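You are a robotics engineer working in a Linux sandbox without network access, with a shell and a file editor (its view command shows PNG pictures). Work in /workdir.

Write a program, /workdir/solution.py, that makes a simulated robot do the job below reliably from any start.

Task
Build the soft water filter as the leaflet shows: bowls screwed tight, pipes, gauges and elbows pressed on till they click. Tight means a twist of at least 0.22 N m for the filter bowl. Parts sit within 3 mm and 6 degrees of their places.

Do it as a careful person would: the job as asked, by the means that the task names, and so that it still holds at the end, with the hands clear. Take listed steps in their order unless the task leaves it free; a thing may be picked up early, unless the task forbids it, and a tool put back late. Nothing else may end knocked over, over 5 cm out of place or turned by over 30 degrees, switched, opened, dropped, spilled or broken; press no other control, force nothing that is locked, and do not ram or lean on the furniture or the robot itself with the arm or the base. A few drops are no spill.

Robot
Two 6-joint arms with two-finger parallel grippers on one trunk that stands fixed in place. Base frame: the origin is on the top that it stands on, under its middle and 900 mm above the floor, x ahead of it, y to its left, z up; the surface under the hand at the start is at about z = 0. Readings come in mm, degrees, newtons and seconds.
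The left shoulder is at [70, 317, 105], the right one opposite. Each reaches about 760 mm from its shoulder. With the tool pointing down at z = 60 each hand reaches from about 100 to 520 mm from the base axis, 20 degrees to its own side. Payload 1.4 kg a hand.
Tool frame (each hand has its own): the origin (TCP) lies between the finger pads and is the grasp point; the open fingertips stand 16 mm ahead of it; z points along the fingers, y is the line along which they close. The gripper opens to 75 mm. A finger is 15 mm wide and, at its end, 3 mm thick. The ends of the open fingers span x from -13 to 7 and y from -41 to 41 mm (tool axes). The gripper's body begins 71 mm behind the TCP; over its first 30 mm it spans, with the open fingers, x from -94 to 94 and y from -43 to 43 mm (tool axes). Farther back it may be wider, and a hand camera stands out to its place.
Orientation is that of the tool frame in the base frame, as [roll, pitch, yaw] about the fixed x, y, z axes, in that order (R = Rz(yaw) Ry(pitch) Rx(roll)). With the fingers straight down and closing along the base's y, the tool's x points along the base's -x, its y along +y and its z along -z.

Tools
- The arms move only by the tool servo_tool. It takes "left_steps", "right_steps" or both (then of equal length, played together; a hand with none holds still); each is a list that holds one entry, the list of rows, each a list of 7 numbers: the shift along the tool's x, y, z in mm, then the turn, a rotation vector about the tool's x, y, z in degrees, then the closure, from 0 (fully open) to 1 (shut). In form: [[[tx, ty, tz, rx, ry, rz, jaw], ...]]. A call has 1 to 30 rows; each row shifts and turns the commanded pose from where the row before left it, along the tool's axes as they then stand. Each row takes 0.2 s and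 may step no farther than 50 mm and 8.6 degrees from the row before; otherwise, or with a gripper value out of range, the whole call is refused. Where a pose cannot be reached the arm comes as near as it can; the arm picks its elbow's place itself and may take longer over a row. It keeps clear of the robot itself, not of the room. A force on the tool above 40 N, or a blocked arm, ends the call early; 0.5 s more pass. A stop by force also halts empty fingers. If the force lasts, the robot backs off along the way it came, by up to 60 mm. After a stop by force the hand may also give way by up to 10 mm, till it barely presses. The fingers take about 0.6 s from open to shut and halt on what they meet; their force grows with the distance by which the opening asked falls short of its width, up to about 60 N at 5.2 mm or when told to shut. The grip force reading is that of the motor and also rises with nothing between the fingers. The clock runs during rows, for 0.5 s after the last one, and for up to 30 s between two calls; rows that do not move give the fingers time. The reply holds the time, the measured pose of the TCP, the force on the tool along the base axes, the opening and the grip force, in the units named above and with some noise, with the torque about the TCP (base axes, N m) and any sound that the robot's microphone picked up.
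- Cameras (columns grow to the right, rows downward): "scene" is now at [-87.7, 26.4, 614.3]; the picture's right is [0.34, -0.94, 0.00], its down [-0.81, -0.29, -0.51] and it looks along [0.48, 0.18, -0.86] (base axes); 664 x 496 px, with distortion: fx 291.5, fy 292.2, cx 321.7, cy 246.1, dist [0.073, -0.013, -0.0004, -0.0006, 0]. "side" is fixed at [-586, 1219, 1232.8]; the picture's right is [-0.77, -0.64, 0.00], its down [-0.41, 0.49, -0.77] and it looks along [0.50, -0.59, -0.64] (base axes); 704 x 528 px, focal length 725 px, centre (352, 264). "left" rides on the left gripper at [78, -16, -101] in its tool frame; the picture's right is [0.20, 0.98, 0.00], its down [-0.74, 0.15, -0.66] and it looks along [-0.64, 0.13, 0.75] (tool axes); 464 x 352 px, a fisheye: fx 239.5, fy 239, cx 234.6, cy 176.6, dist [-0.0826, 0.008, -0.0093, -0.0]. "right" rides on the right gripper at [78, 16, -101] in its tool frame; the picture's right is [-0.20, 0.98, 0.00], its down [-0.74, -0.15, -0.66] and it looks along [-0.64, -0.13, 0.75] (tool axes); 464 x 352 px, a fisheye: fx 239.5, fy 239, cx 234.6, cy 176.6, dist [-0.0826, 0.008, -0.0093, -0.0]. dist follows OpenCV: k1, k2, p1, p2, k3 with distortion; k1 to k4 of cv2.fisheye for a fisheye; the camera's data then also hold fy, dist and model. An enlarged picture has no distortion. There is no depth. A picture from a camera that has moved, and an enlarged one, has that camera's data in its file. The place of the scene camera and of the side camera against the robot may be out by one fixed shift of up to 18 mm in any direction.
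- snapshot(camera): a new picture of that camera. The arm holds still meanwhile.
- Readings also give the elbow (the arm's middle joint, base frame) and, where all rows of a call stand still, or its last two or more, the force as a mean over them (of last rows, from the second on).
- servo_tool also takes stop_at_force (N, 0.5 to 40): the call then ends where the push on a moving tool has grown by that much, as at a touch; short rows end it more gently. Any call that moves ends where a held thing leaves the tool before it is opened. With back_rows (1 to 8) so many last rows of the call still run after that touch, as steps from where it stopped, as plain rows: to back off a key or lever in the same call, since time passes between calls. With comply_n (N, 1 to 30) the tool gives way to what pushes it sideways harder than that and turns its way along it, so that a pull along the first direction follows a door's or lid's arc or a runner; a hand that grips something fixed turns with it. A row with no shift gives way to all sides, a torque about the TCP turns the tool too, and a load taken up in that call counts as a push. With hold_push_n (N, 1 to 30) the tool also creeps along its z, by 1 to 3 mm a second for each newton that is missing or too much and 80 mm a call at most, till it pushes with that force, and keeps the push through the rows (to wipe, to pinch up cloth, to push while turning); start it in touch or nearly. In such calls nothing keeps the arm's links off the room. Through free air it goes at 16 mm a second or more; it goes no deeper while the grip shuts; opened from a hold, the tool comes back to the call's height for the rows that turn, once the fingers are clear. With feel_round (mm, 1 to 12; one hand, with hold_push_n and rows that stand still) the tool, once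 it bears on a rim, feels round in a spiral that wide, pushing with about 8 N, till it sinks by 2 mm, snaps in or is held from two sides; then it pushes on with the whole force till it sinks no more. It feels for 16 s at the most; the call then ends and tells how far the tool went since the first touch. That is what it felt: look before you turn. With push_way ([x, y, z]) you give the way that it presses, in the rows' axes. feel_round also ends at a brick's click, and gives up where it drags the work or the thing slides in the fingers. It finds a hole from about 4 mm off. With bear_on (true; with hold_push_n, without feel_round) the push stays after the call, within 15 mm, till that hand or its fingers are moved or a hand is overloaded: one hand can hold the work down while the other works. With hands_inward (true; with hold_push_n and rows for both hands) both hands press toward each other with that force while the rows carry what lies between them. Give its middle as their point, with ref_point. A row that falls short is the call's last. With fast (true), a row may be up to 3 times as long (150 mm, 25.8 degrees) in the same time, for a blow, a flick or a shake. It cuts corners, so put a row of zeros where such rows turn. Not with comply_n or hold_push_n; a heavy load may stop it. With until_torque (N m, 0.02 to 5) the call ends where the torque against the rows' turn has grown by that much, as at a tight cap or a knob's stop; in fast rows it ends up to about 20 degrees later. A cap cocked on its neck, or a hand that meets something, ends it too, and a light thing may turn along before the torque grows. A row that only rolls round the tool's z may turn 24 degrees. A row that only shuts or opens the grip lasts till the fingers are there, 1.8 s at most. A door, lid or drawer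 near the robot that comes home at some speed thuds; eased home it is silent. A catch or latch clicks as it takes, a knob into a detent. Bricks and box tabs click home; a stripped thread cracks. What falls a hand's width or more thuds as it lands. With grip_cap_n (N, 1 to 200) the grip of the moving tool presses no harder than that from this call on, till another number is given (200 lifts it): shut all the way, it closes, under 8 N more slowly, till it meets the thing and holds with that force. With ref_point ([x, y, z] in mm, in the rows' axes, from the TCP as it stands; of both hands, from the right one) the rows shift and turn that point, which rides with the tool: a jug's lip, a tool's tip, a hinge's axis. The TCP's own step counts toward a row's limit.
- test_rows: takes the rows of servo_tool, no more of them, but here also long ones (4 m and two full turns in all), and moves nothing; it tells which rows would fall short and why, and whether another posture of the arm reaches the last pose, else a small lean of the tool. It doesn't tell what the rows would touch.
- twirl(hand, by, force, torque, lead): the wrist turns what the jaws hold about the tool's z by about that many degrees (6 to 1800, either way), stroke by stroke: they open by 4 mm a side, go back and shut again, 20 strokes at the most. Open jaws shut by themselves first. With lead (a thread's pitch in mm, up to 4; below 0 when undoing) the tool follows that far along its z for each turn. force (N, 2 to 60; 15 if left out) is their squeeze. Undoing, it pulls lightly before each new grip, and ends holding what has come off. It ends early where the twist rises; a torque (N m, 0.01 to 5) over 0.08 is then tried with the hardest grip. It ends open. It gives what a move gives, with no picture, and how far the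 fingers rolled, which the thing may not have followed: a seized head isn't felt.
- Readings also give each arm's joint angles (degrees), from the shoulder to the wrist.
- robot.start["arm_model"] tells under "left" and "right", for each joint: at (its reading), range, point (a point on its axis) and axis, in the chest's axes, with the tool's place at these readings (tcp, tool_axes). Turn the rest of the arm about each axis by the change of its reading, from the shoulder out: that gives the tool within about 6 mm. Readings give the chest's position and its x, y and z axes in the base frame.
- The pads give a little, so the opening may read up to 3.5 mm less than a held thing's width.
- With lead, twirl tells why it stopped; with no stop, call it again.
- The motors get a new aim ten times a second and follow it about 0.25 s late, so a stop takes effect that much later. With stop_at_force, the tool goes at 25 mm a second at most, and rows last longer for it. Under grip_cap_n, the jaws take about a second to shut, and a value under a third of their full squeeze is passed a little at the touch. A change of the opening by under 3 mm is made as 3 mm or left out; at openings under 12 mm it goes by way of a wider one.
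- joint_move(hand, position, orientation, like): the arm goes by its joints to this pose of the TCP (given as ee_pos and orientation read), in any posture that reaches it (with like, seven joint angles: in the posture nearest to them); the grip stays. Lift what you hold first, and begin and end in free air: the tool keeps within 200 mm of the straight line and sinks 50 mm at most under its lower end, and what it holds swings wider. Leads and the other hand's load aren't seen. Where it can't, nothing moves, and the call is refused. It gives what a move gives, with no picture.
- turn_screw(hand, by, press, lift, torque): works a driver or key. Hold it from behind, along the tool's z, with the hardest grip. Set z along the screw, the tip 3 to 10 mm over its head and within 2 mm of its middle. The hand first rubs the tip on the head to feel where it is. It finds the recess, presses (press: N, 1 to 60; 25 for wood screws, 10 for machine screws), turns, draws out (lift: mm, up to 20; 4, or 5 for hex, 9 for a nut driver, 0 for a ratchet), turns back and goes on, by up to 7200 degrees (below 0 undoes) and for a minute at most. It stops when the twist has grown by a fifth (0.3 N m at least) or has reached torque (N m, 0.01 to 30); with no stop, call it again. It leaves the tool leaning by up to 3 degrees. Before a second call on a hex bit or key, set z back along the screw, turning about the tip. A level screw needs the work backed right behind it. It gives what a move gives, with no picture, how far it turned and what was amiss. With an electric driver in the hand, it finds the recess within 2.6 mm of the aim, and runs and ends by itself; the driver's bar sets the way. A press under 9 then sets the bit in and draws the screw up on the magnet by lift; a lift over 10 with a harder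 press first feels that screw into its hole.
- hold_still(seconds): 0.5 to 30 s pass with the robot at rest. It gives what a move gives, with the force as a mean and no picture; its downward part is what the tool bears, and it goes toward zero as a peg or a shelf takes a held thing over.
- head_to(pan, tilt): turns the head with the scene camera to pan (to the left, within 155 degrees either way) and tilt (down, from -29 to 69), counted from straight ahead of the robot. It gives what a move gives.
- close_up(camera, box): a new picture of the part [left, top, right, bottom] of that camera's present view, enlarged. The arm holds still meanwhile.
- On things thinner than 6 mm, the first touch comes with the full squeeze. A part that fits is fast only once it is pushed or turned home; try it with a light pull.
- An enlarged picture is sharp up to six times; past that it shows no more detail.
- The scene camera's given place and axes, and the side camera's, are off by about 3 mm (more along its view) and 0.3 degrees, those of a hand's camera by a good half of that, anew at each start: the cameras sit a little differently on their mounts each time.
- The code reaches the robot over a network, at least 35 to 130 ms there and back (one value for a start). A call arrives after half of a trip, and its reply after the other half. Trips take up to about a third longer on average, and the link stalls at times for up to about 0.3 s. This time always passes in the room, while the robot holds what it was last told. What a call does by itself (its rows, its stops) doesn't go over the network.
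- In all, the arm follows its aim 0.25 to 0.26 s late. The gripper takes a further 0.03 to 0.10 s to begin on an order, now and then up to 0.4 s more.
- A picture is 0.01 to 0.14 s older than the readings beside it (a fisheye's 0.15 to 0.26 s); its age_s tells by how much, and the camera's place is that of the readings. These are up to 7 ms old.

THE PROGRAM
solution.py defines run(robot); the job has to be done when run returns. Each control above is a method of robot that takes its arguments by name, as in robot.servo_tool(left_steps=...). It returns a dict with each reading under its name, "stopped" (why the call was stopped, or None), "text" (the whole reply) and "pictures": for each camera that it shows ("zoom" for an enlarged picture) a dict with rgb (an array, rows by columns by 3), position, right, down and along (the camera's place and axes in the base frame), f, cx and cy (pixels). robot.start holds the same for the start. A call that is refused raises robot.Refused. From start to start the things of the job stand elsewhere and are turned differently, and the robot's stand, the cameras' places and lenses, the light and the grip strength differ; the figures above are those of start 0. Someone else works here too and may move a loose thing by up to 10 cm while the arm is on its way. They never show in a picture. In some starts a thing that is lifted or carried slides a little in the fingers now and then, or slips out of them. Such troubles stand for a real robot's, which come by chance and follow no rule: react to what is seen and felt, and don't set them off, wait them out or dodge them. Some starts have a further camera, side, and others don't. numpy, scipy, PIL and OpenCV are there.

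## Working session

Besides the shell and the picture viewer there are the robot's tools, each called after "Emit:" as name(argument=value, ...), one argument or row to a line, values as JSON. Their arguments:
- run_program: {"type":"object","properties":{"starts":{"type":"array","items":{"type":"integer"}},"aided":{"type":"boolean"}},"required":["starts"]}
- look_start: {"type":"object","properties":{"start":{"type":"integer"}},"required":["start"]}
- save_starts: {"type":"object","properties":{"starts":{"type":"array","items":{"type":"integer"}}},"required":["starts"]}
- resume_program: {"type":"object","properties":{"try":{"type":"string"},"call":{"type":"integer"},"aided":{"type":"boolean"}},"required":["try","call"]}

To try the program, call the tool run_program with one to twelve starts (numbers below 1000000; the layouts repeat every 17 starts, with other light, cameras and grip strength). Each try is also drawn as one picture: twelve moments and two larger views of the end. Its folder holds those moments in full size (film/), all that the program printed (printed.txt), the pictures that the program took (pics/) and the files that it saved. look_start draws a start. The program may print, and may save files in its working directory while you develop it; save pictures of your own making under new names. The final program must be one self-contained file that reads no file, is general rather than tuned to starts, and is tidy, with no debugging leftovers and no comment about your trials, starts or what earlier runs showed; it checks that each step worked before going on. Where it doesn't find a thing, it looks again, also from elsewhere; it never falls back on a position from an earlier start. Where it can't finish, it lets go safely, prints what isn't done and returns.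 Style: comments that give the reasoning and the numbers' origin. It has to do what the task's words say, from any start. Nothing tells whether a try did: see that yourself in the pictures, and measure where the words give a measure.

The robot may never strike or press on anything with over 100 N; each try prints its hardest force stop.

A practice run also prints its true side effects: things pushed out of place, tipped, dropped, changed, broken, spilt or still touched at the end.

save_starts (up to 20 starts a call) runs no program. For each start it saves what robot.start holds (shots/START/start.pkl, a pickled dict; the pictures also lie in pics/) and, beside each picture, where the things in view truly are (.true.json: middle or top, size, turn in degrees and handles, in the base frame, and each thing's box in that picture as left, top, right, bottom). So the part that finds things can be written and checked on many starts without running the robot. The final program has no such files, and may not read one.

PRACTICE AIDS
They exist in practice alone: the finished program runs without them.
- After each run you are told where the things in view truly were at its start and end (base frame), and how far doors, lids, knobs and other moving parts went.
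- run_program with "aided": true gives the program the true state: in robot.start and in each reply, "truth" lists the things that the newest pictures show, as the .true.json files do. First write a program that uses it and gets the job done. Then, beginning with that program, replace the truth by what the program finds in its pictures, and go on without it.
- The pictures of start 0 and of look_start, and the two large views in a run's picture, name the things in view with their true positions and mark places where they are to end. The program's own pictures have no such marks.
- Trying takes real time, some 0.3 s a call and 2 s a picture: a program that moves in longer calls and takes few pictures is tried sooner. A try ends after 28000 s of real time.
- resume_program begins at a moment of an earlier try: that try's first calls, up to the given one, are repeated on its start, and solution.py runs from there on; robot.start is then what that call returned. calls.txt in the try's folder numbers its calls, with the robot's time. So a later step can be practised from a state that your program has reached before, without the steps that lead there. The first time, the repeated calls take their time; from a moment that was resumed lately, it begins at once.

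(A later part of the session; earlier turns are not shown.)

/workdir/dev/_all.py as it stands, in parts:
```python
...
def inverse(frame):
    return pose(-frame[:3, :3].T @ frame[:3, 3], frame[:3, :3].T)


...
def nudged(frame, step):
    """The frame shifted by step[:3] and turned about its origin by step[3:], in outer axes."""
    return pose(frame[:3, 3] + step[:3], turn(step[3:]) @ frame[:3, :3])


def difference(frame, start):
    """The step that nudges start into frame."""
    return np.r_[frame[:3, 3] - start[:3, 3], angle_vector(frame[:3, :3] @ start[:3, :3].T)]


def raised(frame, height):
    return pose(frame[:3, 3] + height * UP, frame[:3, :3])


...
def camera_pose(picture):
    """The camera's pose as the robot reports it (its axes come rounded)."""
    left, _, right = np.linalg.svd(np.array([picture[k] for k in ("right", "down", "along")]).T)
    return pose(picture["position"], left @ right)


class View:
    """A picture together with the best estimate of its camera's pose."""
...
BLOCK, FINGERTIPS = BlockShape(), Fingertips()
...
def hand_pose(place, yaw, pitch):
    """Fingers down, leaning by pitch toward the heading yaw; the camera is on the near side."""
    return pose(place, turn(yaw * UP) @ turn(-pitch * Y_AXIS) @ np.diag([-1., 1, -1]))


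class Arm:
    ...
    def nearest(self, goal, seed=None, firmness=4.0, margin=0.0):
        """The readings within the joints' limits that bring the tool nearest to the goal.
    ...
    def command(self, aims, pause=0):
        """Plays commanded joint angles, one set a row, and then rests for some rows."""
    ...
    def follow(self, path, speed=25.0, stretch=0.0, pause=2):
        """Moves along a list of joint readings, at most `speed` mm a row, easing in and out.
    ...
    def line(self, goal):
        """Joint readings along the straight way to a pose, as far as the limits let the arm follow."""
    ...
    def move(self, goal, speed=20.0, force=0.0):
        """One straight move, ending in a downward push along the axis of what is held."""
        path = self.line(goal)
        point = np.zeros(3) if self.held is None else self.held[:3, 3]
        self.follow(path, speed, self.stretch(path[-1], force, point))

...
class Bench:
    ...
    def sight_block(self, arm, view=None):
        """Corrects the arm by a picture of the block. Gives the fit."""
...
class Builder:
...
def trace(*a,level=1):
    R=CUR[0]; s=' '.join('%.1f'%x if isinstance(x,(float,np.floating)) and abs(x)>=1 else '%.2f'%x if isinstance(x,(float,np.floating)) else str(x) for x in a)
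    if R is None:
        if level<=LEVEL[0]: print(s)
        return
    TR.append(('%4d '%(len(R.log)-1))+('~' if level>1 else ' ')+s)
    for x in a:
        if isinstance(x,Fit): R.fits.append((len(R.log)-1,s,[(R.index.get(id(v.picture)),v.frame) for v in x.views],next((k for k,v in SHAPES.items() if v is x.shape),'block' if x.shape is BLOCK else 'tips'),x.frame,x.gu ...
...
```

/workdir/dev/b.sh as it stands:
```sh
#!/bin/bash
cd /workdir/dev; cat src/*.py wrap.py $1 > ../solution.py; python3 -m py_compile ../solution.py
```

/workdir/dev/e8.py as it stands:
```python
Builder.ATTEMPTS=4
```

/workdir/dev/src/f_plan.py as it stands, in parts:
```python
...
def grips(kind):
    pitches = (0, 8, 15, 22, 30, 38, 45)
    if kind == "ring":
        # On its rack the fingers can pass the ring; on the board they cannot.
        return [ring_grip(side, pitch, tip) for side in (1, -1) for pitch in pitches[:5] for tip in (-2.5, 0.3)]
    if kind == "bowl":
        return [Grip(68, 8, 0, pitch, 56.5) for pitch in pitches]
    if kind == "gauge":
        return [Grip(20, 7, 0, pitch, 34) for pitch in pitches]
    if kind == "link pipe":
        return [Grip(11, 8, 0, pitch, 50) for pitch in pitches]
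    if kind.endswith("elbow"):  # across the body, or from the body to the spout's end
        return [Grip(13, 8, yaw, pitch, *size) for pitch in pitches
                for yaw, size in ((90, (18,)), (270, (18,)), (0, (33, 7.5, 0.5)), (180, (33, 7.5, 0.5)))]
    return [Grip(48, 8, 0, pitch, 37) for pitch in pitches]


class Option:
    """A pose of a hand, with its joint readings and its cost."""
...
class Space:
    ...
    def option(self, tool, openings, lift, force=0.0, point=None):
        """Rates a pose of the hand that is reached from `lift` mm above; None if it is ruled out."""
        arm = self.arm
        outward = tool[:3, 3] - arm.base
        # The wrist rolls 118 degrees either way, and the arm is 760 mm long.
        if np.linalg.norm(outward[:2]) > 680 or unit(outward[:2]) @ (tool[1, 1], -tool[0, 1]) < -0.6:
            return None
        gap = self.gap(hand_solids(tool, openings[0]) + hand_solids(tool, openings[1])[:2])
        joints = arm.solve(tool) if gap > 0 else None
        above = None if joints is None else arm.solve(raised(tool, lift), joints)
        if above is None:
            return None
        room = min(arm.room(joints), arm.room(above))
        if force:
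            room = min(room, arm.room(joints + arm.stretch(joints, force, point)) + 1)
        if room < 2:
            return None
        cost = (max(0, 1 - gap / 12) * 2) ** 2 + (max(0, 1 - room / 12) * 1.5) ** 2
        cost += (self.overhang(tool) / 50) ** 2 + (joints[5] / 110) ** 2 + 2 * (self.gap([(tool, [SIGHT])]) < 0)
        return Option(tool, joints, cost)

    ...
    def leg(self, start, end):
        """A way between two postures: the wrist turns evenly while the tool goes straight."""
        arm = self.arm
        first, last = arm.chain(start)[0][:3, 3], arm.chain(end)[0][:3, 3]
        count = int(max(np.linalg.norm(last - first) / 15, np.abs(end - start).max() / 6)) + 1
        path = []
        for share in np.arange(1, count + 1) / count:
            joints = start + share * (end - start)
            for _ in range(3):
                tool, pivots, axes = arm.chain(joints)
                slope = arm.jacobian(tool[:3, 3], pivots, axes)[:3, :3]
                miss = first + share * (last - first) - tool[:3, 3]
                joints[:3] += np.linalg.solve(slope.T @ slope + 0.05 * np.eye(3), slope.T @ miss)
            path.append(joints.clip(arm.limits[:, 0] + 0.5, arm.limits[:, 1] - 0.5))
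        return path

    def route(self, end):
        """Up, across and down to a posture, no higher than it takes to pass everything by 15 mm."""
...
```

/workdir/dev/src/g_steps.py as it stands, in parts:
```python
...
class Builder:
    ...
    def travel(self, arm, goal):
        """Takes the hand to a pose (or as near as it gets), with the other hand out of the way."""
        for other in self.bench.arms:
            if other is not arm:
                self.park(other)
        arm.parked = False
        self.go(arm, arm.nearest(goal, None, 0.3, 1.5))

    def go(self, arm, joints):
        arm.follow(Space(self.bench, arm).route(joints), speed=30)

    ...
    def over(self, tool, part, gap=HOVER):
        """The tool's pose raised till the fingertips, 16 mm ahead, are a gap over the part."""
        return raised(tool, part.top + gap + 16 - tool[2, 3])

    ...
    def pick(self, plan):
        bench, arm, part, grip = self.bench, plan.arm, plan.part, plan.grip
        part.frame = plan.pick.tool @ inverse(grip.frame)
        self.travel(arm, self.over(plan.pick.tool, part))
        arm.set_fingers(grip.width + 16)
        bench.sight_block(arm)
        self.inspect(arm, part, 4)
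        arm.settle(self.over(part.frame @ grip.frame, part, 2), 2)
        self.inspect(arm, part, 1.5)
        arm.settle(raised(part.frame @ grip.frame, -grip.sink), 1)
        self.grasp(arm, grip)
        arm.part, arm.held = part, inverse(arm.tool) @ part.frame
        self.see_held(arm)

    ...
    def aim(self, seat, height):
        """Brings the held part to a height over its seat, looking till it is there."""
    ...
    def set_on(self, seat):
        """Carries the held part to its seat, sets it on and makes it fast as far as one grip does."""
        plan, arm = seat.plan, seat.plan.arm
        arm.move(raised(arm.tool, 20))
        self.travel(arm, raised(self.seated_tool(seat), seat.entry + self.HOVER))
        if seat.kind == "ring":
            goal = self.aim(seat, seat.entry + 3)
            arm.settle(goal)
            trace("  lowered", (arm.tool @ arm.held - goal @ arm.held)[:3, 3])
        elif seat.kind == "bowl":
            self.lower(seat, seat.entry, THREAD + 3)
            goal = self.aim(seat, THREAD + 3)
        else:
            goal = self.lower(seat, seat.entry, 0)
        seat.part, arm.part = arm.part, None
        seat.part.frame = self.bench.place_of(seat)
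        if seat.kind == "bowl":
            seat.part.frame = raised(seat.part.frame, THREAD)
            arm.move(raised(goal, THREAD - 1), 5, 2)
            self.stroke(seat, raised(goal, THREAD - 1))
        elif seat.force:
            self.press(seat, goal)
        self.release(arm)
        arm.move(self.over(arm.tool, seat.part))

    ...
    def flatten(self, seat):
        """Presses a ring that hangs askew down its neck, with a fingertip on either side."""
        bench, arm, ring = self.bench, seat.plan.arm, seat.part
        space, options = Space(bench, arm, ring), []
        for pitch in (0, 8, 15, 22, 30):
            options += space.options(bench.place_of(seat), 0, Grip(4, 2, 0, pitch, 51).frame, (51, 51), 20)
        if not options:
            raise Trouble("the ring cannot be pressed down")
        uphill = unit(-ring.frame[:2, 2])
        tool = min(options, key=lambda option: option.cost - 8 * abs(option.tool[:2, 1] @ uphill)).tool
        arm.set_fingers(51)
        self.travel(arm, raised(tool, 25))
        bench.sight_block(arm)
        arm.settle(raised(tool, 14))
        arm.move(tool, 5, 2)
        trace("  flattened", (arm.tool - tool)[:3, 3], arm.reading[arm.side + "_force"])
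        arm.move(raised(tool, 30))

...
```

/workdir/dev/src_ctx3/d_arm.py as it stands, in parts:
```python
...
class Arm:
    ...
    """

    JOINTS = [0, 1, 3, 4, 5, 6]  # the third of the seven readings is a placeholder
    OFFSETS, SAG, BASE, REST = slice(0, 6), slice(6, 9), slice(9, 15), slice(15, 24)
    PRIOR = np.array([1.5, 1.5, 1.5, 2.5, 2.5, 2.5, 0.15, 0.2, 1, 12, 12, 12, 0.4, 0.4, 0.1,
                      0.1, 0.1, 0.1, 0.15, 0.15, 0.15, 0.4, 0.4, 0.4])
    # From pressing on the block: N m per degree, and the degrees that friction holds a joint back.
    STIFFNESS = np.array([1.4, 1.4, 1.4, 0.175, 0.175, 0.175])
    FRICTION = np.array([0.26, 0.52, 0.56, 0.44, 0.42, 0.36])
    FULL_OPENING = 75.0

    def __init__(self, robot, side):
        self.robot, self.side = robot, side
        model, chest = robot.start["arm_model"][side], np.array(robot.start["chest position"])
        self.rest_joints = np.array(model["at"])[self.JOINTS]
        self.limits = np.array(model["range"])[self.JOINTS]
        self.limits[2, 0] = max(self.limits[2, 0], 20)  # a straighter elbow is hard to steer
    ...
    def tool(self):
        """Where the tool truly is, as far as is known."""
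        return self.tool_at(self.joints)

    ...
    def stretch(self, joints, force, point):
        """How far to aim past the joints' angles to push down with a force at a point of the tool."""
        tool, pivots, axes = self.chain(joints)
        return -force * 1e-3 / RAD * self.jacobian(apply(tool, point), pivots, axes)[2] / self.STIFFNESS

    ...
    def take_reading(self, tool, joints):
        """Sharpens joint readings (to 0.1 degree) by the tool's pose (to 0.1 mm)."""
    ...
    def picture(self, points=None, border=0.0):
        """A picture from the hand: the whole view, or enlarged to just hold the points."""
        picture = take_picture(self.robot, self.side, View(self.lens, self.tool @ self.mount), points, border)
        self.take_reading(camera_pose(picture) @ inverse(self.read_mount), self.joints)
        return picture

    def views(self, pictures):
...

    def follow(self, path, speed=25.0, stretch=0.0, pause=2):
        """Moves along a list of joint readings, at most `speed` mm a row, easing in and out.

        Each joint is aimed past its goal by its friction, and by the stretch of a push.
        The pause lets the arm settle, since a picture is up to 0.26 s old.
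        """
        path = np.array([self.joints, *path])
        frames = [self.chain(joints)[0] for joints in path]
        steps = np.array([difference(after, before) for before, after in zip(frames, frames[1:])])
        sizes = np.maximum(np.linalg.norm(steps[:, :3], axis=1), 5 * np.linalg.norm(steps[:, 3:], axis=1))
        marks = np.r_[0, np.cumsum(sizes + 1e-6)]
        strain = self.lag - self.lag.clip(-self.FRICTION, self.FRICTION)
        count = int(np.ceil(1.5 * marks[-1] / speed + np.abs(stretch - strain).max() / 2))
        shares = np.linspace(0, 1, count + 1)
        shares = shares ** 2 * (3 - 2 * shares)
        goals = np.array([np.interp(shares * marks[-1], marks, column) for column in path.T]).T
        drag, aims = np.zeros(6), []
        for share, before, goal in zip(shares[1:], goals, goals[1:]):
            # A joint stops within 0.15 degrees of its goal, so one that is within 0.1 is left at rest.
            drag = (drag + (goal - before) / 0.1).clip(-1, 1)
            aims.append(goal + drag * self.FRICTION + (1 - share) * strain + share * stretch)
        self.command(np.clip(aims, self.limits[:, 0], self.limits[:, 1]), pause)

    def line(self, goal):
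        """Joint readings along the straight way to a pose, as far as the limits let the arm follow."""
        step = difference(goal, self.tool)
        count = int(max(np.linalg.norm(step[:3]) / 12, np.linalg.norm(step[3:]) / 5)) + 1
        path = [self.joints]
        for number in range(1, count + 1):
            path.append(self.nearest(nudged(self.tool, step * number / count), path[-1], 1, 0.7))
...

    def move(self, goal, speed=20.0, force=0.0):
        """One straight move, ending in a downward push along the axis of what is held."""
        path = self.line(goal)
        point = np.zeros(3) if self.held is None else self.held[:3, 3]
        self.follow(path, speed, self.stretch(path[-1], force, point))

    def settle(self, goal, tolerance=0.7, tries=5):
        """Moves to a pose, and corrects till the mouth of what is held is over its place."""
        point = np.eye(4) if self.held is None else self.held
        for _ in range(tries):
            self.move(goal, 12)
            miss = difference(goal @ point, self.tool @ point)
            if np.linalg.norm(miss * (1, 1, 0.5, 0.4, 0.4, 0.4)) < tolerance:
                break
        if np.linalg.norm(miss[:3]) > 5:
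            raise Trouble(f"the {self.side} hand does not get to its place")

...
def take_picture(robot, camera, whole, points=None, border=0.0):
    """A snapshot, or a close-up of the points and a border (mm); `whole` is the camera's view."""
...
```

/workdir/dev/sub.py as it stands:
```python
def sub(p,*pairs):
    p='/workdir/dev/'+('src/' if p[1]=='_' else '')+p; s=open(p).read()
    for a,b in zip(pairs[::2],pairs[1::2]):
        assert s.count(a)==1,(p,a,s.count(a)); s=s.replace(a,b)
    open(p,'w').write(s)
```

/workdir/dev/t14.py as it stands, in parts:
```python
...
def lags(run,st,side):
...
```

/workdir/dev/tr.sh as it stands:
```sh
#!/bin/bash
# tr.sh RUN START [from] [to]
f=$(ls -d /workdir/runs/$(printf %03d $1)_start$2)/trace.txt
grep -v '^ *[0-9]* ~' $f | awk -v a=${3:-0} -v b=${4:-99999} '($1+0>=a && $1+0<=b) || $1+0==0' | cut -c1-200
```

Emit:
run_program(
  starts=[20],
)

```text
start 20: the program ran to its end; ended at 46 s after 39 calls; force stops 0; side effects: none; picture: runs/021_start20/film.png
truly, at the start (base frame, mm): filter block middle [335.0, 180.0, 35.0], turned -90.0 degrees; sealing ring middle [340.0, -155.0, 19.0], turned -90.0 degrees; sediment cartridge middle [350.0, 480.0, 47.0], turned -90.0 degrees; sealing ring middle [340.0, -240.0, 19.0], turned -90.0 degrees; carbon cartridge middle [350.0, 565.0, 47.0], turned -90.0 degrees; sealing ring middle [440.0, -240.0, 19.0], turned -90.0 degrees; resin cartridge middle [350.0, 395.0, 47.0], turned -90.0 degrees; filter bowl middle [445.0, 395.0, 55.0], turned -90.0 degrees; filter bowl middle [445.0, 480.0, 55.0], turned -90.0 degrees; filter bowl middle [445.0, 565.0, 55.0], turned -90.0 degrees; inlet elbow middle [250.0, 558.0, 26.0], turned -90.0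 degrees; outlet elbow middle [250.0, -238.0, 26.0], turned -90.0 degrees; pressure gauge middle [250.0, 480.0, 27.0], turned -90.0 degrees; link pipe middle [250.0, 402.0, 25.0], turned -90.0 degrees; pressure gauge middle [250.0, -160.0, 27.0], turned -90.0 degrees; link pipe middle [440.0, -150.0, 25.0], turned -90.0 degrees
truly, at the end (base frame, mm): filter block middle [335.0, 180.0, 35.0], turned -90.0 degrees; sealing ring middle [340.0, -155.0, 19.0], turned -90.0 degrees; sediment cartridge middle [350.0, 480.0, 47.0], turned -90.0 degrees; sealing ring middle [340.0, -240.0, 19.0], turned -90.0 degrees; carbon cartridge middle [350.0, 565.0, 47.0], turned -90.0 degrees; sealing ring middle [440.0, -240.0, 19.0], turned -90.0 degrees; resin cartridge middle [350.0, 395.0, 47.0], turned -90.0 degrees; filter bowl middle [445.0, 395.0, 55.0], turned -90.0 degrees; filter bowl middle [445.0, 480.0, 55.0], turned -90.0 degrees; filter bowl middle [445.0, 565.0, 55.0], turned -90.0 degrees; inlet elbow middle [250.0, 558.0, 26.0], turned -90.0 degrees; outlet elbow middle [250.0, -238.0, 26.0], turned -90.0 degrees; pressure gauge middle [250.0, 480.0, 27.0], turned -90.0 degrees; link pipe middle [250.0, 402.0, 25.0], turned -90.0 degrees; pressure gauge middle [250.0, -160.0, 27.0], turned -90.0 degrees; link pipe middle [440.0, -150.0, 25.0], turned -90.0 degrees
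cpu 0
```

```bash
cd /workdir/dev; ./tr.sh 21 20
```

```text
   3  step 7.4 q [ 2.47 -2.49  2.45 -2.64  2.05  2.53] lag [ 0.53 -0.51  0.55 -0.36  0.95  0.47] [0.8, 1.2, 1.1]
   4  wait 8.2 q [ 2.49 -2.51  2.45 -2.63  2.05  2.55] lag [ 0.51 -0.49  0.55 -0.37  0.95  0.45] [1.0, 0.9, 1.1]
   5  wait 9.0 q [ 2.49 -2.51  2.45 -2.63  2.05  2.55] lag [ 0.51 -0.49  0.55 -0.37  0.95  0.45] [0.8, 0.0, 1.0]
   6  wait 9.8 q [ 2.51 -2.51  2.47 -2.64  2.07  2.56] lag [ 0.49 -0.49  0.53 -0.36  0.93  0.44] [1.7, 0.3, 0.4]
   7  wait 10.6 q [ 2.53 -2.52  2.48 -2.63  2.07  2.57] lag [ 0.47 -0.48  0.52 -0.37  0.93  0.43] [0.7, -0.2, 0.8]
   8  wait 11.4 q [ 2.53 -2.52  2.50 -2.64  2.07  2.57] lag [ 0.47 -0.48  0.50 -0.36  0.93  0.43] [0.5, 0.8, 0.7]
  10  long 17.7 q [ 2.55 -2.56  2.57 -2.66  2.07  2.59] lag [ 0.45 -0.44  0.43 -0.34  0.93  0.41] [0.8, 0.8, 0.7]
  11  relax 18.5 q [ 2.45 -2.51  2.55 -2.62  1.93  2.50] lag [ 0.10 -0.05  0.02 -0.04  0.14  0.09] [0.5, -0.2, 0.3]
  12  wait 19.3 q [ 2.49 -2.50  2.54 -2.63  2.01  2.55] lag [ 0.06 -0.07  0.03 -0.03  0.05  0.04] [-0.3, -0.2, 0.6]
  13  wait 20.1 q [ 2.49 -2.50  2.54 -2.63  2.01  2.55] lag [ 0.06 -0.07  0.03 -0.03  0.05  0.04] [0.3, 0.4, 0.1]
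  14  back 21.1 q [ 2.49 -2.50  2.54 -2.63  2.01  2.55] lag [-0.04  0.03 -0.07  0.07 -0.05 -0.06] [0.5, -0.7, 0.2]
  15  back 22.1 q [ 2.37 -2.53  2.57 -2.62  2.00  2.52] lag [-0.02  0.17 -0.20  0.16 -0.13 -0.13] [0.1, -0.1, -0.6]
  16  back 23.1 q [ 2.41 -2.53  2.56 -2.61  2.00  2.47] lag [-0.16  0.27 -0.29  0.25 -0.23 -0.18] [-0.5, -0.5, -0.2]
  17  back 24.1 q [ 2.18 -2.30  2.54 -2.51  1.89  2.45] lag [-0.02  0.14 -0.37  0.25 -0.22 -0.26] [-1.1, -0.6, -2.1]
  18  back 25.1 q [ 2.18 -2.32  2.55 -2.52  1.89  2.45] lag [-0.12  0.25 -0.48  0.36 -0.32 -0.36] [-0.7, -1.1, -0.7]
  19  back 26.1 q [ 2.02 -2.36  2.53 -2.48  1.83  2.32] lag [-0.07  0.39 -0.56  0.42 -0.37 -0.33] [0.3, 0.2, -0.7]
  20  back 27.1 q [ 1.91 -2.12  2.45 -2.23  1.66  2.04] lag [-0.05  0.25 -0.58  0.27 -0.29 -0.15] [-0.7, -0.6, -1.1]
  21  back 28.1 q [ 1.91 -2.17  2.49 -2.28  1.66  2.04] lag [-0.16  0.40 -0.72  0.43 -0.40 -0.25] [-0.5, -0.7, -0.5]
  22  back 29.1 q [ 1.73 -2.04  2.38 -2.23  1.58  1.90] lag [-0.08  0.38 -0.71  0.47 -0.41 -0.21] [-1.3, -0.1, -1.4]
  23  back 30.0 q [ 1.73 -2.04  2.36 -2.21  1.58  1.90] lag [-0.18  0.48 -0.79  0.56 -0.51 -0.31] [-0.1, -0.6, -0.9]
  24  back 31.0 q [ 1.73 -2.04  2.34 -2.20  1.58  1.90] lag [-0.28  0.58 -0.87  0.64 -0.61 -0.41] [-0.7, 0.1, -0.3]
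  25  back 32.0 q [ 1.62 -1.65  2.17 -2.01  1.48  1.53] lag [-0.27  0.28 -0.80  0.56 -0.61 -0.14] [-1.1, -0.8, -0.6]
  26  fwd  33.0 q [ 1.62 -1.63  2.14 -2.01  1.48  1.53] lag [-0.17  0.17 -0.67  0.45 -0.51 -0.04] [0.1, -0.2, -1.1]
  27  fwd  34.0 q [ 1.57 -1.64  2.12 -2.00  1.38  1.57] lag [-0.01  0.07 -0.55  0.34 -0.31  0.02] [-0.2, 0.5, -0.8]
  28  fwd  35.0 q [ 1.57 -1.69  2.16 -2.05  1.38  1.57] lag [ 0.08  0.02 -0.49  0.29 -0.21  0.12] [-1.3, 0.3, -1.1]
  29  fwd  36.0 q [ 1.57 -1.69  2.14 -2.04  1.38  1.57] lag [ 0.18 -0.07 -0.38  0.18 -0.11  0.22] [0.0, 0.0, -1.1]
  30  fwd  37.0 q [ 1.57 -1.69  2.14 -2.04  1.38  1.57] lag [ 0.28 -0.17 -0.28  0.08 -0.01  0.32] [-0.4, 1.4, -0.6]
  31  fwd  38.0 q [ 1.75 -1.71  2.12 -2.03  1.41  1.64] lag [ 0.21 -0.25 -0.15 -0.03  0.06  0.35] [1.1, 0.0, 1.0]
  32  fwd  39.0 q [ 1.76 -1.71  2.12 -2.03  1.43  1.65] lag [ 0.29 -0.35 -0.05 -0.13  0.14  0.44] [1.1, 1.2, 0.3]
  33  fwd  40.0 q [ 1.76 -1.71  2.12 -2.03  1.43  1.65] lag [ 0.39 -0.45  0.05 -0.23  0.24  0.54] [1.1, 0.8, -0.2]
  34  fwd  41.0 q [ 1.76 -1.71  2.12 -2.03  1.43  1.65] lag [ 0.49 -0.55  0.15 -0.33  0.34  0.64] [0.3, 0.9, 0.1]
  35  fwd  41.9 q [ 1.76 -1.71  2.12 -2.03  1.43  1.65] lag [ 0.59 -0.65  0.25 -0.43  0.44  0.74] [0.5, -0.3, -0.4]
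  36  fwd  42.9 q [ 1.94 -2.22  2.24 -2.42  1.60  2.13] lag [ 0.51 -0.24  0.23 -0.14  0.37  0.36] [0.8, 0.6, 0.6]
  37  fwd  43.9 q [ 1.94 -2.24  2.27 -2.42  1.60  2.13] lag [ 0.61 -0.33  0.30 -0.24  0.47  0.45] [1.5, 0.5, 0.1]
  38  fwd  44.9 q [ 2.13 -2.22  2.24 -2.42  1.61  2.14] lag [ 0.53 -0.44  0.43 -0.34  0.56  0.55] [0.1, 0.3, 0.8]
  39  fwd  45.9 q [ 2.09 -2.22  2.24 -2.43  1.54  2.11] lag [ 0.66 -0.54  0.53 -0.43  0.73  0.68] [0.9, 0.2, 0.7]
```

```bash
cd /workdir/dev; cat > x5.py <<'E'
def main(R):
    B=Builder(R); np.set_printoptions(precision=2,formatter={'float':lambda x:'%5.2f'%x})
    rnd=np.random.default_rng(1)
    def go(a,goal,F,dither,gain):
        a.FRICTION=F; path=a.line(goal); q0=a.joints.copy()
        rec=[]; cmd=a.command; a.command=lambda aims,pause:rec.append(np.array(aims))
        a.follow(path,12); a.command=cmd; del a.command
        aims=list(rec[0]); e=np.array([0,0,0,0,0,1.])
        if dither:
            sg=1 if aims[-1][5]>path[-1][5] else -1
            aims+= [aims[-1]-sg*dither*e,aims[-1]]*(2 if dither>1.25 else 1)
        a.command(aims,2)
        drag=((aims[-1]-path[-1])/F).round(1); moved=a.joints-q0; sl=moved*drag>.1
        ex=np.where(sl,np.sign(drag)*F,a.lag.clip(-F,F)); lags.append(np.where(sl,a.lag*np.sign(drag),np.nan)); a.lag=a.lag+np.where(sl,gain,.5)*(ex-a.lag)
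        return difference(goal,a.tool)
    F0=np.array([.26,.52,.56,.44,.42,.36]); F1=np.array([.18,.48,.5,.36,.3,.26])
    for a,P in zip(B.bench.arms,(hand_pose((330,290,190),0,25),hand_pose((380,100,190),50,30))):
        a.move(raised(a.tool,70)); a.follow([a.nearest(P)])
        for name,args in (('old',(F0,0,.15)),('lowF',(F1,0,.15)),('dith1',(F1,1.2,.15)),('dith2',(F1,1.3,.15))):
            E=[]; lags=[]
            for t in range(14):
                goal=nudged(P,np.r_[rnd.normal(0,8,3),rnd.normal(0,1,3)])
                E.append([go(a,goal,*args) for _ in range(3)])
            E=np.array(E); trace(a.side,name,'xy',np.sqrt((E[...,:2]**2).sum(-1).mean(0)),'z',np.sqrt((E[...,2]**2).mean(0)),'rot',np.sqrt((E[...,3:]**2).sum(-1).mean(0)),'lag',np.nanmean(lags,0),np.nanstd(lags,0))
        a.follow([a.nearest(hand_pose(a.base+(200,0,220),0,20))])
E
./b.sh x5.py
```

```text
(no output)
```

Emit:
run_program(
  starts=[20],
)

```text
start 20: the program ran to its end; ended at 594 s after 342 calls; force stops 0; side effects: none; picture: runs/022_start20/film.png
truly, at the start (base frame, mm): filter block middle [335.0, 180.0, 35.0], turned -90.0 degrees; sealing ring middle [340.0, -155.0, 19.0], turned -90.0 degrees; sediment cartridge middle [350.0, 480.0, 47.0], turned -90.0 degrees; sealing ring middle [340.0, -240.0, 19.0], turned -90.0 degrees; carbon cartridge middle [350.0, 565.0, 47.0], turned -90.0 degrees; sealing ring middle [440.0, -240.0, 19.0], turned -90.0 degrees; resin cartridge middle [350.0, 395.0, 47.0], turned -90.0 degrees; filter bowl middle [445.0, 395.0, 55.0], turned -90.0 degrees; filter bowl middle [445.0, 480.0, 55.0], turned -90.0 degrees; filter bowl middle [445.0, 565.0, 55.0], turned -90.0 degrees; inlet elbow middle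 [250.0, 558.0, 26.0], turned -90.0 degrees; outlet elbow middle [250.0, -238.0, 26.0], turned -90.0 degrees; pressure gauge middle [250.0, 480.0, 27.0], turned -90.0 degrees; link pipe middle [250.0, 402.0, 25.0], turned -90.0 degrees; pressure gauge middle [250.0, -160.0, 27.0], turned -90.0 degrees; link pipe middle [440.0, -150.0, 25.0], turned -90.0 degrees
truly, at the end (base frame, mm): filter block middle [335.0, 180.0, 35.0], turned -90.0 degrees; sealing ring middle [340.0, -155.0, 19.0], turned -90.0 degrees; sediment cartridge middle [350.0, 480.0, 47.0], turned -90.0 degrees; sealing ring middle [340.0, -240.0, 19.0], turned -90.0 degrees; carbon cartridge middle [350.0, 565.0, 47.0], turned -90.0 degrees; sealing ring middle [440.0, -240.0, 19.0], turned -90.0 degrees; resin cartridge middle [350.0, 395.0, 47.0], turned -90.0 degrees; filter bowl middle [445.0, 395.0, 55.0], turned -90.0 degrees; filter bowl middle [445.0, 480.0, 55.0], turned -90.0 degrees; filter bowl middle [445.0, 565.0, 55.0], turned -90.0 degrees; inlet elbow middle [250.0, 558.0, 26.0], turned -90.0 degrees; outlet elbow middle [250.0, -238.0, 26.0], turned -90.0 degrees; pressure gauge middle [250.0, 480.0, 27.0], turned -90.0 degrees; link pipe middle [250.0, 402.0, 25.0], turned -90.0 degrees; pressure gauge middle [250.0, -160.0, 27.0], turned -90.0 degrees; link pipe middle [440.0, -150.0, 25.0], turned -90.0 degrees
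cpu 4
```

```bash
cd /workdir/dev; ./tr.sh 22 20
```

```text
  44  left old xy [ 0.84  0.55  0.87] z [ 0.96  0.83  1.00] rot [ 0.27  0.27  0.38] lag [ 0.21  0.42  0.51  0.31  0.42  0.28] [ 0.15  0.16  0.19  0.18  0.16  0.16]
  86  left lowF xy [ 0.72  0.65  0.53] z [ 0.85  0.64  0.58] rot [ 0.32  0.25  0.17] lag [ 0.20  0.43  0.49  0.28  0.34  0.32] [ 0.16  0.19  0.21  0.19  0.22  0.21]
 128  left dith1 xy [ 0.99  0.70  0.64] z [ 0.79  0.66  1.12] rot [ 0.34  0.26  0.36] lag [ 0.12  0.31  0.43  0.25  0.24  0.31] [ 0.12  0.11  0.13  0.11  0.12  0.16]
 170  left dith2 xy [ 0.98  0.89  0.81] z [ 0.92  0.81  1.18] rot [ 0.32  0.35  0.38] lag [ 0.07  0.26  0.44  0.19  0.20  0.27] [ 0.10  0.11  0.16  0.12  0.14  0.19]
 215  right old xy [ 1.91 12.31 15.92] z [ 6.37  4.60  2.72] rot [ 2.07  2.16  2.56] lag [ 0.23  0.58 -0.05  0.20  0.27  0.29] [ 0.11  0.75  1.14  0.86  0.15  0.14]
 257  right lowF xy [22.38 23.96 20.70] z [ 5.79  7.62  6.12] rot [ 3.89  4.20  3.87] lag [ 0.27  0.25 -0.26  0.28  0.25  0.35] [ 0.08  0.73  1.47  0.95  0.13  0.16]
 299  right dith1 xy [14.07 14.43 13.86] z [ 4.83  3.29  4.16] rot [ 2.08  1.80  1.72] lag [ 0.19  0.19 -0.36 -0.07  0.17  0.27] [ 0.09  0.60  1.33  0.69  0.11  0.14]
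 341  right dith2 xy [ 1.50 15.49 18.27] z [ 5.53  3.68  6.77] rot [ 1.82  2.61  3.17] lag [ 0.16  0.28 -0.19 -0.07  0.12  0.34] [ 0.09  0.52  1.48  0.71  0.10  0.14]
```

```bash
cd /workdir/dev; n=$(grep "checkpoint first link" ../runs/020_start22/trace.txt | awk '{print $1}'); ./tr.sh 20 22 $n $((n+110)) | grep -v "slid?" | cut -c1-130; n=$(grep "checkpoint resin bowl" ../runs/020_start22/trace.txt | awk '{print $1}');  ./tr.sh 20 22 $n $((n+230)) | grep -v "slid?\|block\|held" | cut -c1-130; grep -B4 -A8 "not where" ../runs/020_start22/trace.txt | cut -c1-150
```

```text
 873    checkpoint first link pipe 873
 873  SEAT first link pipe left [234.7 423.5   8.5] pitch 22 yaw 0.05 -0.03 cost 0.16 0.15 1.7
 876    block left [ 1.4  1.4  0.6  0.1 -0.2  0. ] s0.98 c0.89 v0.43 q0.79 n186
 877    inspect link pipe [-1.  -0.8  0.  -0.  -0.  -0.1] [233.7 422.8   8.5] s0.99 c0.80 v1.00 q0.85 n176
 883    inspect link pipe [ 0.7  0.5  0.2  0.1 -0.3 -0. ] [234.4 423.3   8.7] s0.99 c0.77 v1.00 q0.84 n177
 889    gripped 49.0 58.2
 890    held link pipe [ 0.8  1.3  0.2  0.2 -0.3 -0. ] [10.9  0.  27.9] s1.00 c0.80 v0.81 q0.86 n145
 893    block left [ 1.   0.6  0.1  0.  -0.2 -0.1] s0.97 c0.90 v0.75 q0.90 n341
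 894    held link pipe [-0.4 -0.   0.2 -0.1  0.4 -0.1] [11.2 -0.  27.5] s0.96 c0.98 v0.81 q0.95 n140
 894    offset [ 1.   0.9 13.4]
 900    block left [-0.1  0.4 -0.2  0.1 -0.  -0. ] s0.98 c0.91 v0.70 q0.92 n319
 901    held link pipe [ 0.3  0.1 -0.3  0.1  0.4  0. ] [11.   0.  27.9] s0.97 c0.99 v0.81 q0.96 n141
 901    offset [1.8 1.2 2.4]
 907    block left [ 0.4 -0.1 -0.   0.  -0.1 -0.1] s0.98 c0.90 v0.70 q0.92 n319
 908    held link pipe [ 0.   0.  -0.   0.   0.1  0.1] [11.  0. 28.] s0.95 c0.99 v0.81 q0.95 n139
 908    offset [0.9 2.2 1. ]
 914    block left [ 0.2  0.1 -0.   0.  -0.1  0. ] s0.98 c0.90 v0.69 q0.92 n317
 915    held link pipe [ 0.  -0.  -0.  -0.   0.1 -0. ] [11.  0. 28.] s0.97 c0.99 v0.81 q0.96 n141
 915    offset [0.7 2.  1. ]
 921    entered 13.6 13.1 [-1.2, 0.0, 5.0]
 926    block left [ 0.1  0.6 -0.1  0.1 -0.   0. ] s0.99 c0.90 v0.69 q0.92 n318
 927    held link pipe [-0.   0.  -0.  -0.   0.1 -0.1] [11.  0. 28.] s0.97 c0.99 v0.81 q0.97 n142
 927    offset [0.8 1.  1.7]
 933    block left [ 0.4  0.2  0.1  0.  -0.1  0. ] s0.98 c0.90 v0.69 q0.91 n314
 934    held link pipe [ 0.   0.  -0.   0.   0.   0.1] [11.   0.1 28. ] s0.94 c0.99 v0.81 q0.94 n137
 934    offset [0.5 1.5 0.7]
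 940    block left [ 0.2  0.   0.1  0.  -0.1 -0. ] s0.98 c0.90 v0.70 q0.91 n317
 941    held link pipe [ 0.2 -0.  -0.2 -0.1  0.  -0.2] [10.9  0.  28.3] s0.98 c0.99 v0.81 q0.97 n142
 941    offset [0.8 1.3 0.5]
 947    block left [ 0.2  0.2 -0.1 -0.  -0.   0. ] s0.99 c0.90 v0.70 q0.92 n319
 948    held link pipe [-0. -0. -0. -0.  0. -0.] [10.9  0.  28.3] s0.97 c0.99 v0.81 q0.97 n141
 948    offset [0.8 1.4 0.6]
 954    entered 13.6 13.5 [0.5, 0.2, 6.4]
 960    block left [ 0.1  0.4  0.1  0.  -0.1 -0. ] s0.99 c0.90 v0.69 q0.92 n318
 961    held link pipe [-0. -0.  0.  0. -0.  0.] [10.9  0.  28.3] s0.99 c0.99 v0.81 q0.98 n143
 961    offset [1.8 1.1 1.6]
 967    block left [ 0.2  0.5  0.1  0.  -0.   0.1] s0.98 c0.90 v0.69 q0.91 n316
 968    held link pipe [ 0.  0. -0. -0.  0. -0.] [10.9  0.  28.3] s0.97 c0.99 v0.81 q0.97 n141
 968    offset [1.8 1.2 1.6]
 974    block left [ 0.3  0.5 -0.1  0.  -0.   0.1] s0.98 c0.90 v0.69 q0.91 n316
 975    held link pipe [-0.  -0.   0.   0.  -0.   0.1] [10.9  0.  28.2] s0.97 c0.99 v0.81 q0.97 n141
 975    offset [0.7 1.7 1. ]
 981    block left [ 0.3  0.2 -0.  -0.  -0.1  0. ] s0.98 c0.90 v0.69 q0.91 n314
 982    held link pipe [ 0.1  0.  -0.  -0.   0.  -0. ] [10.9  0.  28.3] s0.97 c0.99 v0.81 q0.97 n141
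 982    offset [ 0.3  2.1 -0.2]
 260    checkpoint resin bowl 260
 260  SEAT resin bowl left [429.  500.2   9.6] pitch 22 yaw 89.9 -45.0 cost 0.16 0.45 0.14
 264    inspect bowl [-0.1  1.8 -0.8  0.4  0.3  0. ] [428.9 502.    8.8] s0.72 c0.76 v0.86 q0.60 n92
 266    inspect bowl [ 0.9 -1.5 -0.3  0.3  0.3 -0. ] [430.1 500.3   9. ] s0.84 c0.71 v0.80 q0.67 n99
 270    gripped 54.1 57.9
 276    offset [-1.2  1.7  9.5]
 282    offset [-0.1  0.1 -0.8]
 283    entered 70.0 61.2 [0.8, -0.3, 0.4]
 284    lowered 10.7 [-1.   0.7  7.7] [2.5, -1.2, 0.1]
 286    offset [-0.5  0.5 -2.6]
 298    review [0.5 0.5 7.6] 0.50 -0.00 s0.78 c0.64 v1.00 q0.58 n114
 303    gripped 54.1 58.1
 318    review [-0.1  0.4  5.6] 0.63 0.00 s0.77 c0.53 v1.00 q0.52 n112
 324    gripped 53.4 57.9
 339    review [-0.1  0.3  4.4] 0.58 0.00 s0.79 c0.52 v1.00 q0.52 n114
 344    gripped 53.4 57.9
 359    askew? [-0.1  0.4  3.2] 0.69 s0.75 c0.53 v1.00 q0.51 n108 0.73
 359    review [-0.1  0.4  3.3] 0.68 0.01 s0.73 c0.53 v1.00 q0.49 n105
 364    gripped 54.1 58.2
 379    review [-0.   0.4  2.1] 0.60 0.01 s0.82 c0.52 v1.00 q0.54 n118
 388    gripped 53.4 57.7
 403    review [0.1 0.4 1.1] 0.52 0.00 s0.83 c0.55 v1.00 q0.57 n120
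 411    gripped 53.4 58.4
 426    review [-0.3  0.2 -0.2] 0.66 0.01 s0.77 c0.52 v1.00 q0.51 n111
 435    gripped 54.1 57.7
 436    twist 29 0.20 0.06 1.5 54.1
 437    twist 28 0.28 0.06 1.3 54.1
 438    twist 27 0.36 0.06 1.2 54.1
 439    twist 26 0.37 0.06 1.5 54.1
 440    twist 25 0.43 0.06 1.0 54.1
 444    review [ 0.3 -0.3  0.1] 0.56 0.04 s0.82 c0.74 v1.00 q0.67 n118
 445    checkpoint carbon bowl 445
 445  SEAT carbon bowl left [428.4 415.3   9.8] pitch 15 yaw 90.0 -30.0 cost 0.01 0.56 0.25
 449    inspect bowl [ 1.2  0.8 -1.   0.1 -0.1  0. ] [429.6 416.1   8.8] s0.75 c0.77 v1.00 q0.63 n110
 451    inspect bowl [ 0.2  0.1  0.4 -0.1  0.2 -0. ] [430.1 416.1   9.6] s0.79 c0.74 v1.00 q0.65 n115
 453    gripped 54.1 57.8
 459    offset [-0.2  0.4 11.3]
 462    offset [ 0.2 -0.2  0. ]
 463    entered 70.0 63.4 [2.0, -0.3, 0.7]
 464    lowered 10.7 [-0.6  0.5 11.1] [0.9, -0.8, -0.4]
 466    offset [-0.5 -0.3  0.2]
 479    review [0.1 0.5 7.1] 0.70 -0.00 s0.84 c0.61 v1.00 q0.61 n123
 485    gripped 53.0 58.6
 630  SEAT sediment bowl left [426.5 592.    8.9] pitch 30 yaw 30.0 15.0 cost 0.52 0.52 0.17
 630 ~  route top 182.7 gap 1.0 needed 9.2
 633    block left [0. 0. 0. 0. 0. 0.] s0.00 c0.00 v0.00 q0.00 n0
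 634    inspect bowl [ 8.5 -2.   1.4  0.3  0.1 -0. ] [435.  590.   10.2] s0.21 c0.14 v1.00 q0.08 n30
 634  # sediment bowl: the bowl is not where it was
 636 ~  route top 200.0 gap 15.0 needed 15
 640 ~  try bowl [432.1 492.1   9.7] s0.85 c0.89 v0.91 q0.79 n117
 640 ~  try bowl [409.4 473.3   9.2] s0.28 c0.38 v0.86 q0.16 n35
 640 ~  try bowl [ 478.1 -206.8    8.9] s0.23 c0.37 v1.00 q0.13 n35
 640    found bowl [432.1 492.1   9.7] 0.79
 640  SEAT sediment bowl left [432.1 492.1   9.7] pitch 15 yaw 90.0 -0.03 cost 0.01 0.51 0.23
 640 ~  route top 200.2 gap 1.0 needed 12.4
 643    block left [0. 0. 0. 0. 0. 0.] s0.00 c0.00 v0.00 q0.00 n0
```

```bash
cd /workdir/dev; python3 - <<'E'
from sub import sub
sub('d_arm.py',
'FRICTION = np.array([0.26, 0.52, 0.56, 0.44, 0.42, 0.36])','FRICTION = np.array([0.18, 0.46, 0.5, 0.33, 0.3, 0.27])',
'''    def follow(self, path, speed=25.0, stretch=0.0, pause=2):''','''    def follow(self, path, speed=25.0, stretch=0.0, pause=2, free=False):''',
'''        The pause lets the arm settle, since a picture is up to 0.26 s old.
''','''        The pause lets the arm settle, since a picture is up to 0.26 s old.
        free: nothing is touched on the way.
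''',
'''        self.command(np.clip(aims, self.limits[:, 0], self.limits[:, 1]), pause)
''','''        self.command(np.clip(aims, self.limits[:, 0], self.limits[:, 1]), pause)
        if free:
            # The lag is a sum over all rows so far, and drifts. In free air it is known: a joint
            # that has just slid lags by its friction, and one that sticks by no more.
            slid = (self.joints - path[0]) * drag > 0.1
            known = np.where(slid, np.sign(drag) * self.FRICTION, self.lag.clip(-self.FRICTION, self.FRICTION))
            self.lag = self.lag + np.where(slid, 0.2, 0.5) * (known - self.lag).clip(-1, 1)
''',
'''    def move(self, goal, speed=20.0, force=0.0):''','''    def move(self, goal, speed=20.0, force=0.0, free=False):''',
'''self.stretch(path[-1], force, point))''','''self.stretch(path[-1], force, point), free=free)''',
'''            self.move(goal, 12)
''','''            self.move(goal, 12, free=True)
''',
'''        picture = take_picture(self.robot, self.side, View(self.lens, self.tool @ self.mount), points, border)
        self.take_reading(camera_pose(picture) @ inverse(self.read_mount), self.joints)
        return picture
''','''        for _ in range(3):
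            before = self.tool
            picture = take_picture(self.robot, self.side, View(self.lens, before @ self.mount), points, border)
            self.take_reading(camera_pose(picture) @ inverse(self.read_mount), self.joints)
            # A picture is older than its reading, so it only counts once the arm has stopped creeping.
            if np.linalg.norm((self.tool - before)[:3, 3]) < 1.2:
                break
        return picture
''')
sub('f_plan.py',
'for pitch in pitches[:5] for tip','for pitch in pitches for tip',
'''        return Option(tool, joints, cost)''','''        cost += (max(0, 50 - above[2]) / 15) ** 2  # a nearly straight arm creeps and steers badly
        return Option(tool, joints, cost)''')
sub('g_steps.py',
'''route(joints), speed=30)''','''route(joints), speed=30, pause=3, free=True)''',
'''        return raised(tool, part.top + gap + 16 - tool[2, 3])''','''        top = part.top
        if any(seat.part is part for seat in self.bench.seats):  # a ring lies lower than the spigot
            top = max(top, self.bench.block[2, 3] + BLOCK.SPIGOT_HEIGHT)
        return raised(tool, top + gap + 16 - tool[2, 3])''',
'''for pitch in (0, 8, 15, 22, 30):''','''for pitch in (0, 8, 15, 22, 30, 38):''',
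'''        self.travel(arm, raised(tool, 25))
        bench.sight_block(arm)
        arm.settle(raised(tool, 14))
        arm.move(tool, 5, 2)''','''        self.travel(arm, self.over(tool, ring))
        bench.sight_block(arm)
        arm.settle(self.over(tool, ring, 0), 1)
        arm.move(tool, 5, 2)''',
'''        arm.move(raised(tool, 30))''','''        arm.move(self.over(tool, ring))''',
'''            goal = self.aim(seat, seat.entry + 3)
            arm.settle(goal)
''','''            goal = self.aim(seat, seat.entry + 3)
            arm.move(goal, 5)
''',
'''        arm.settle(raised(part.frame @ grip.frame, -grip.sink), 1)
''','''        arm.settle(raised(part.frame @ grip.frame, grip.sink), 1)
        if grip.sink:
            arm.move(raised(part.frame @ grip.frame, -grip.sink), 5)
''')
E
./b.sh e8.py
```

```text
(no output)
```

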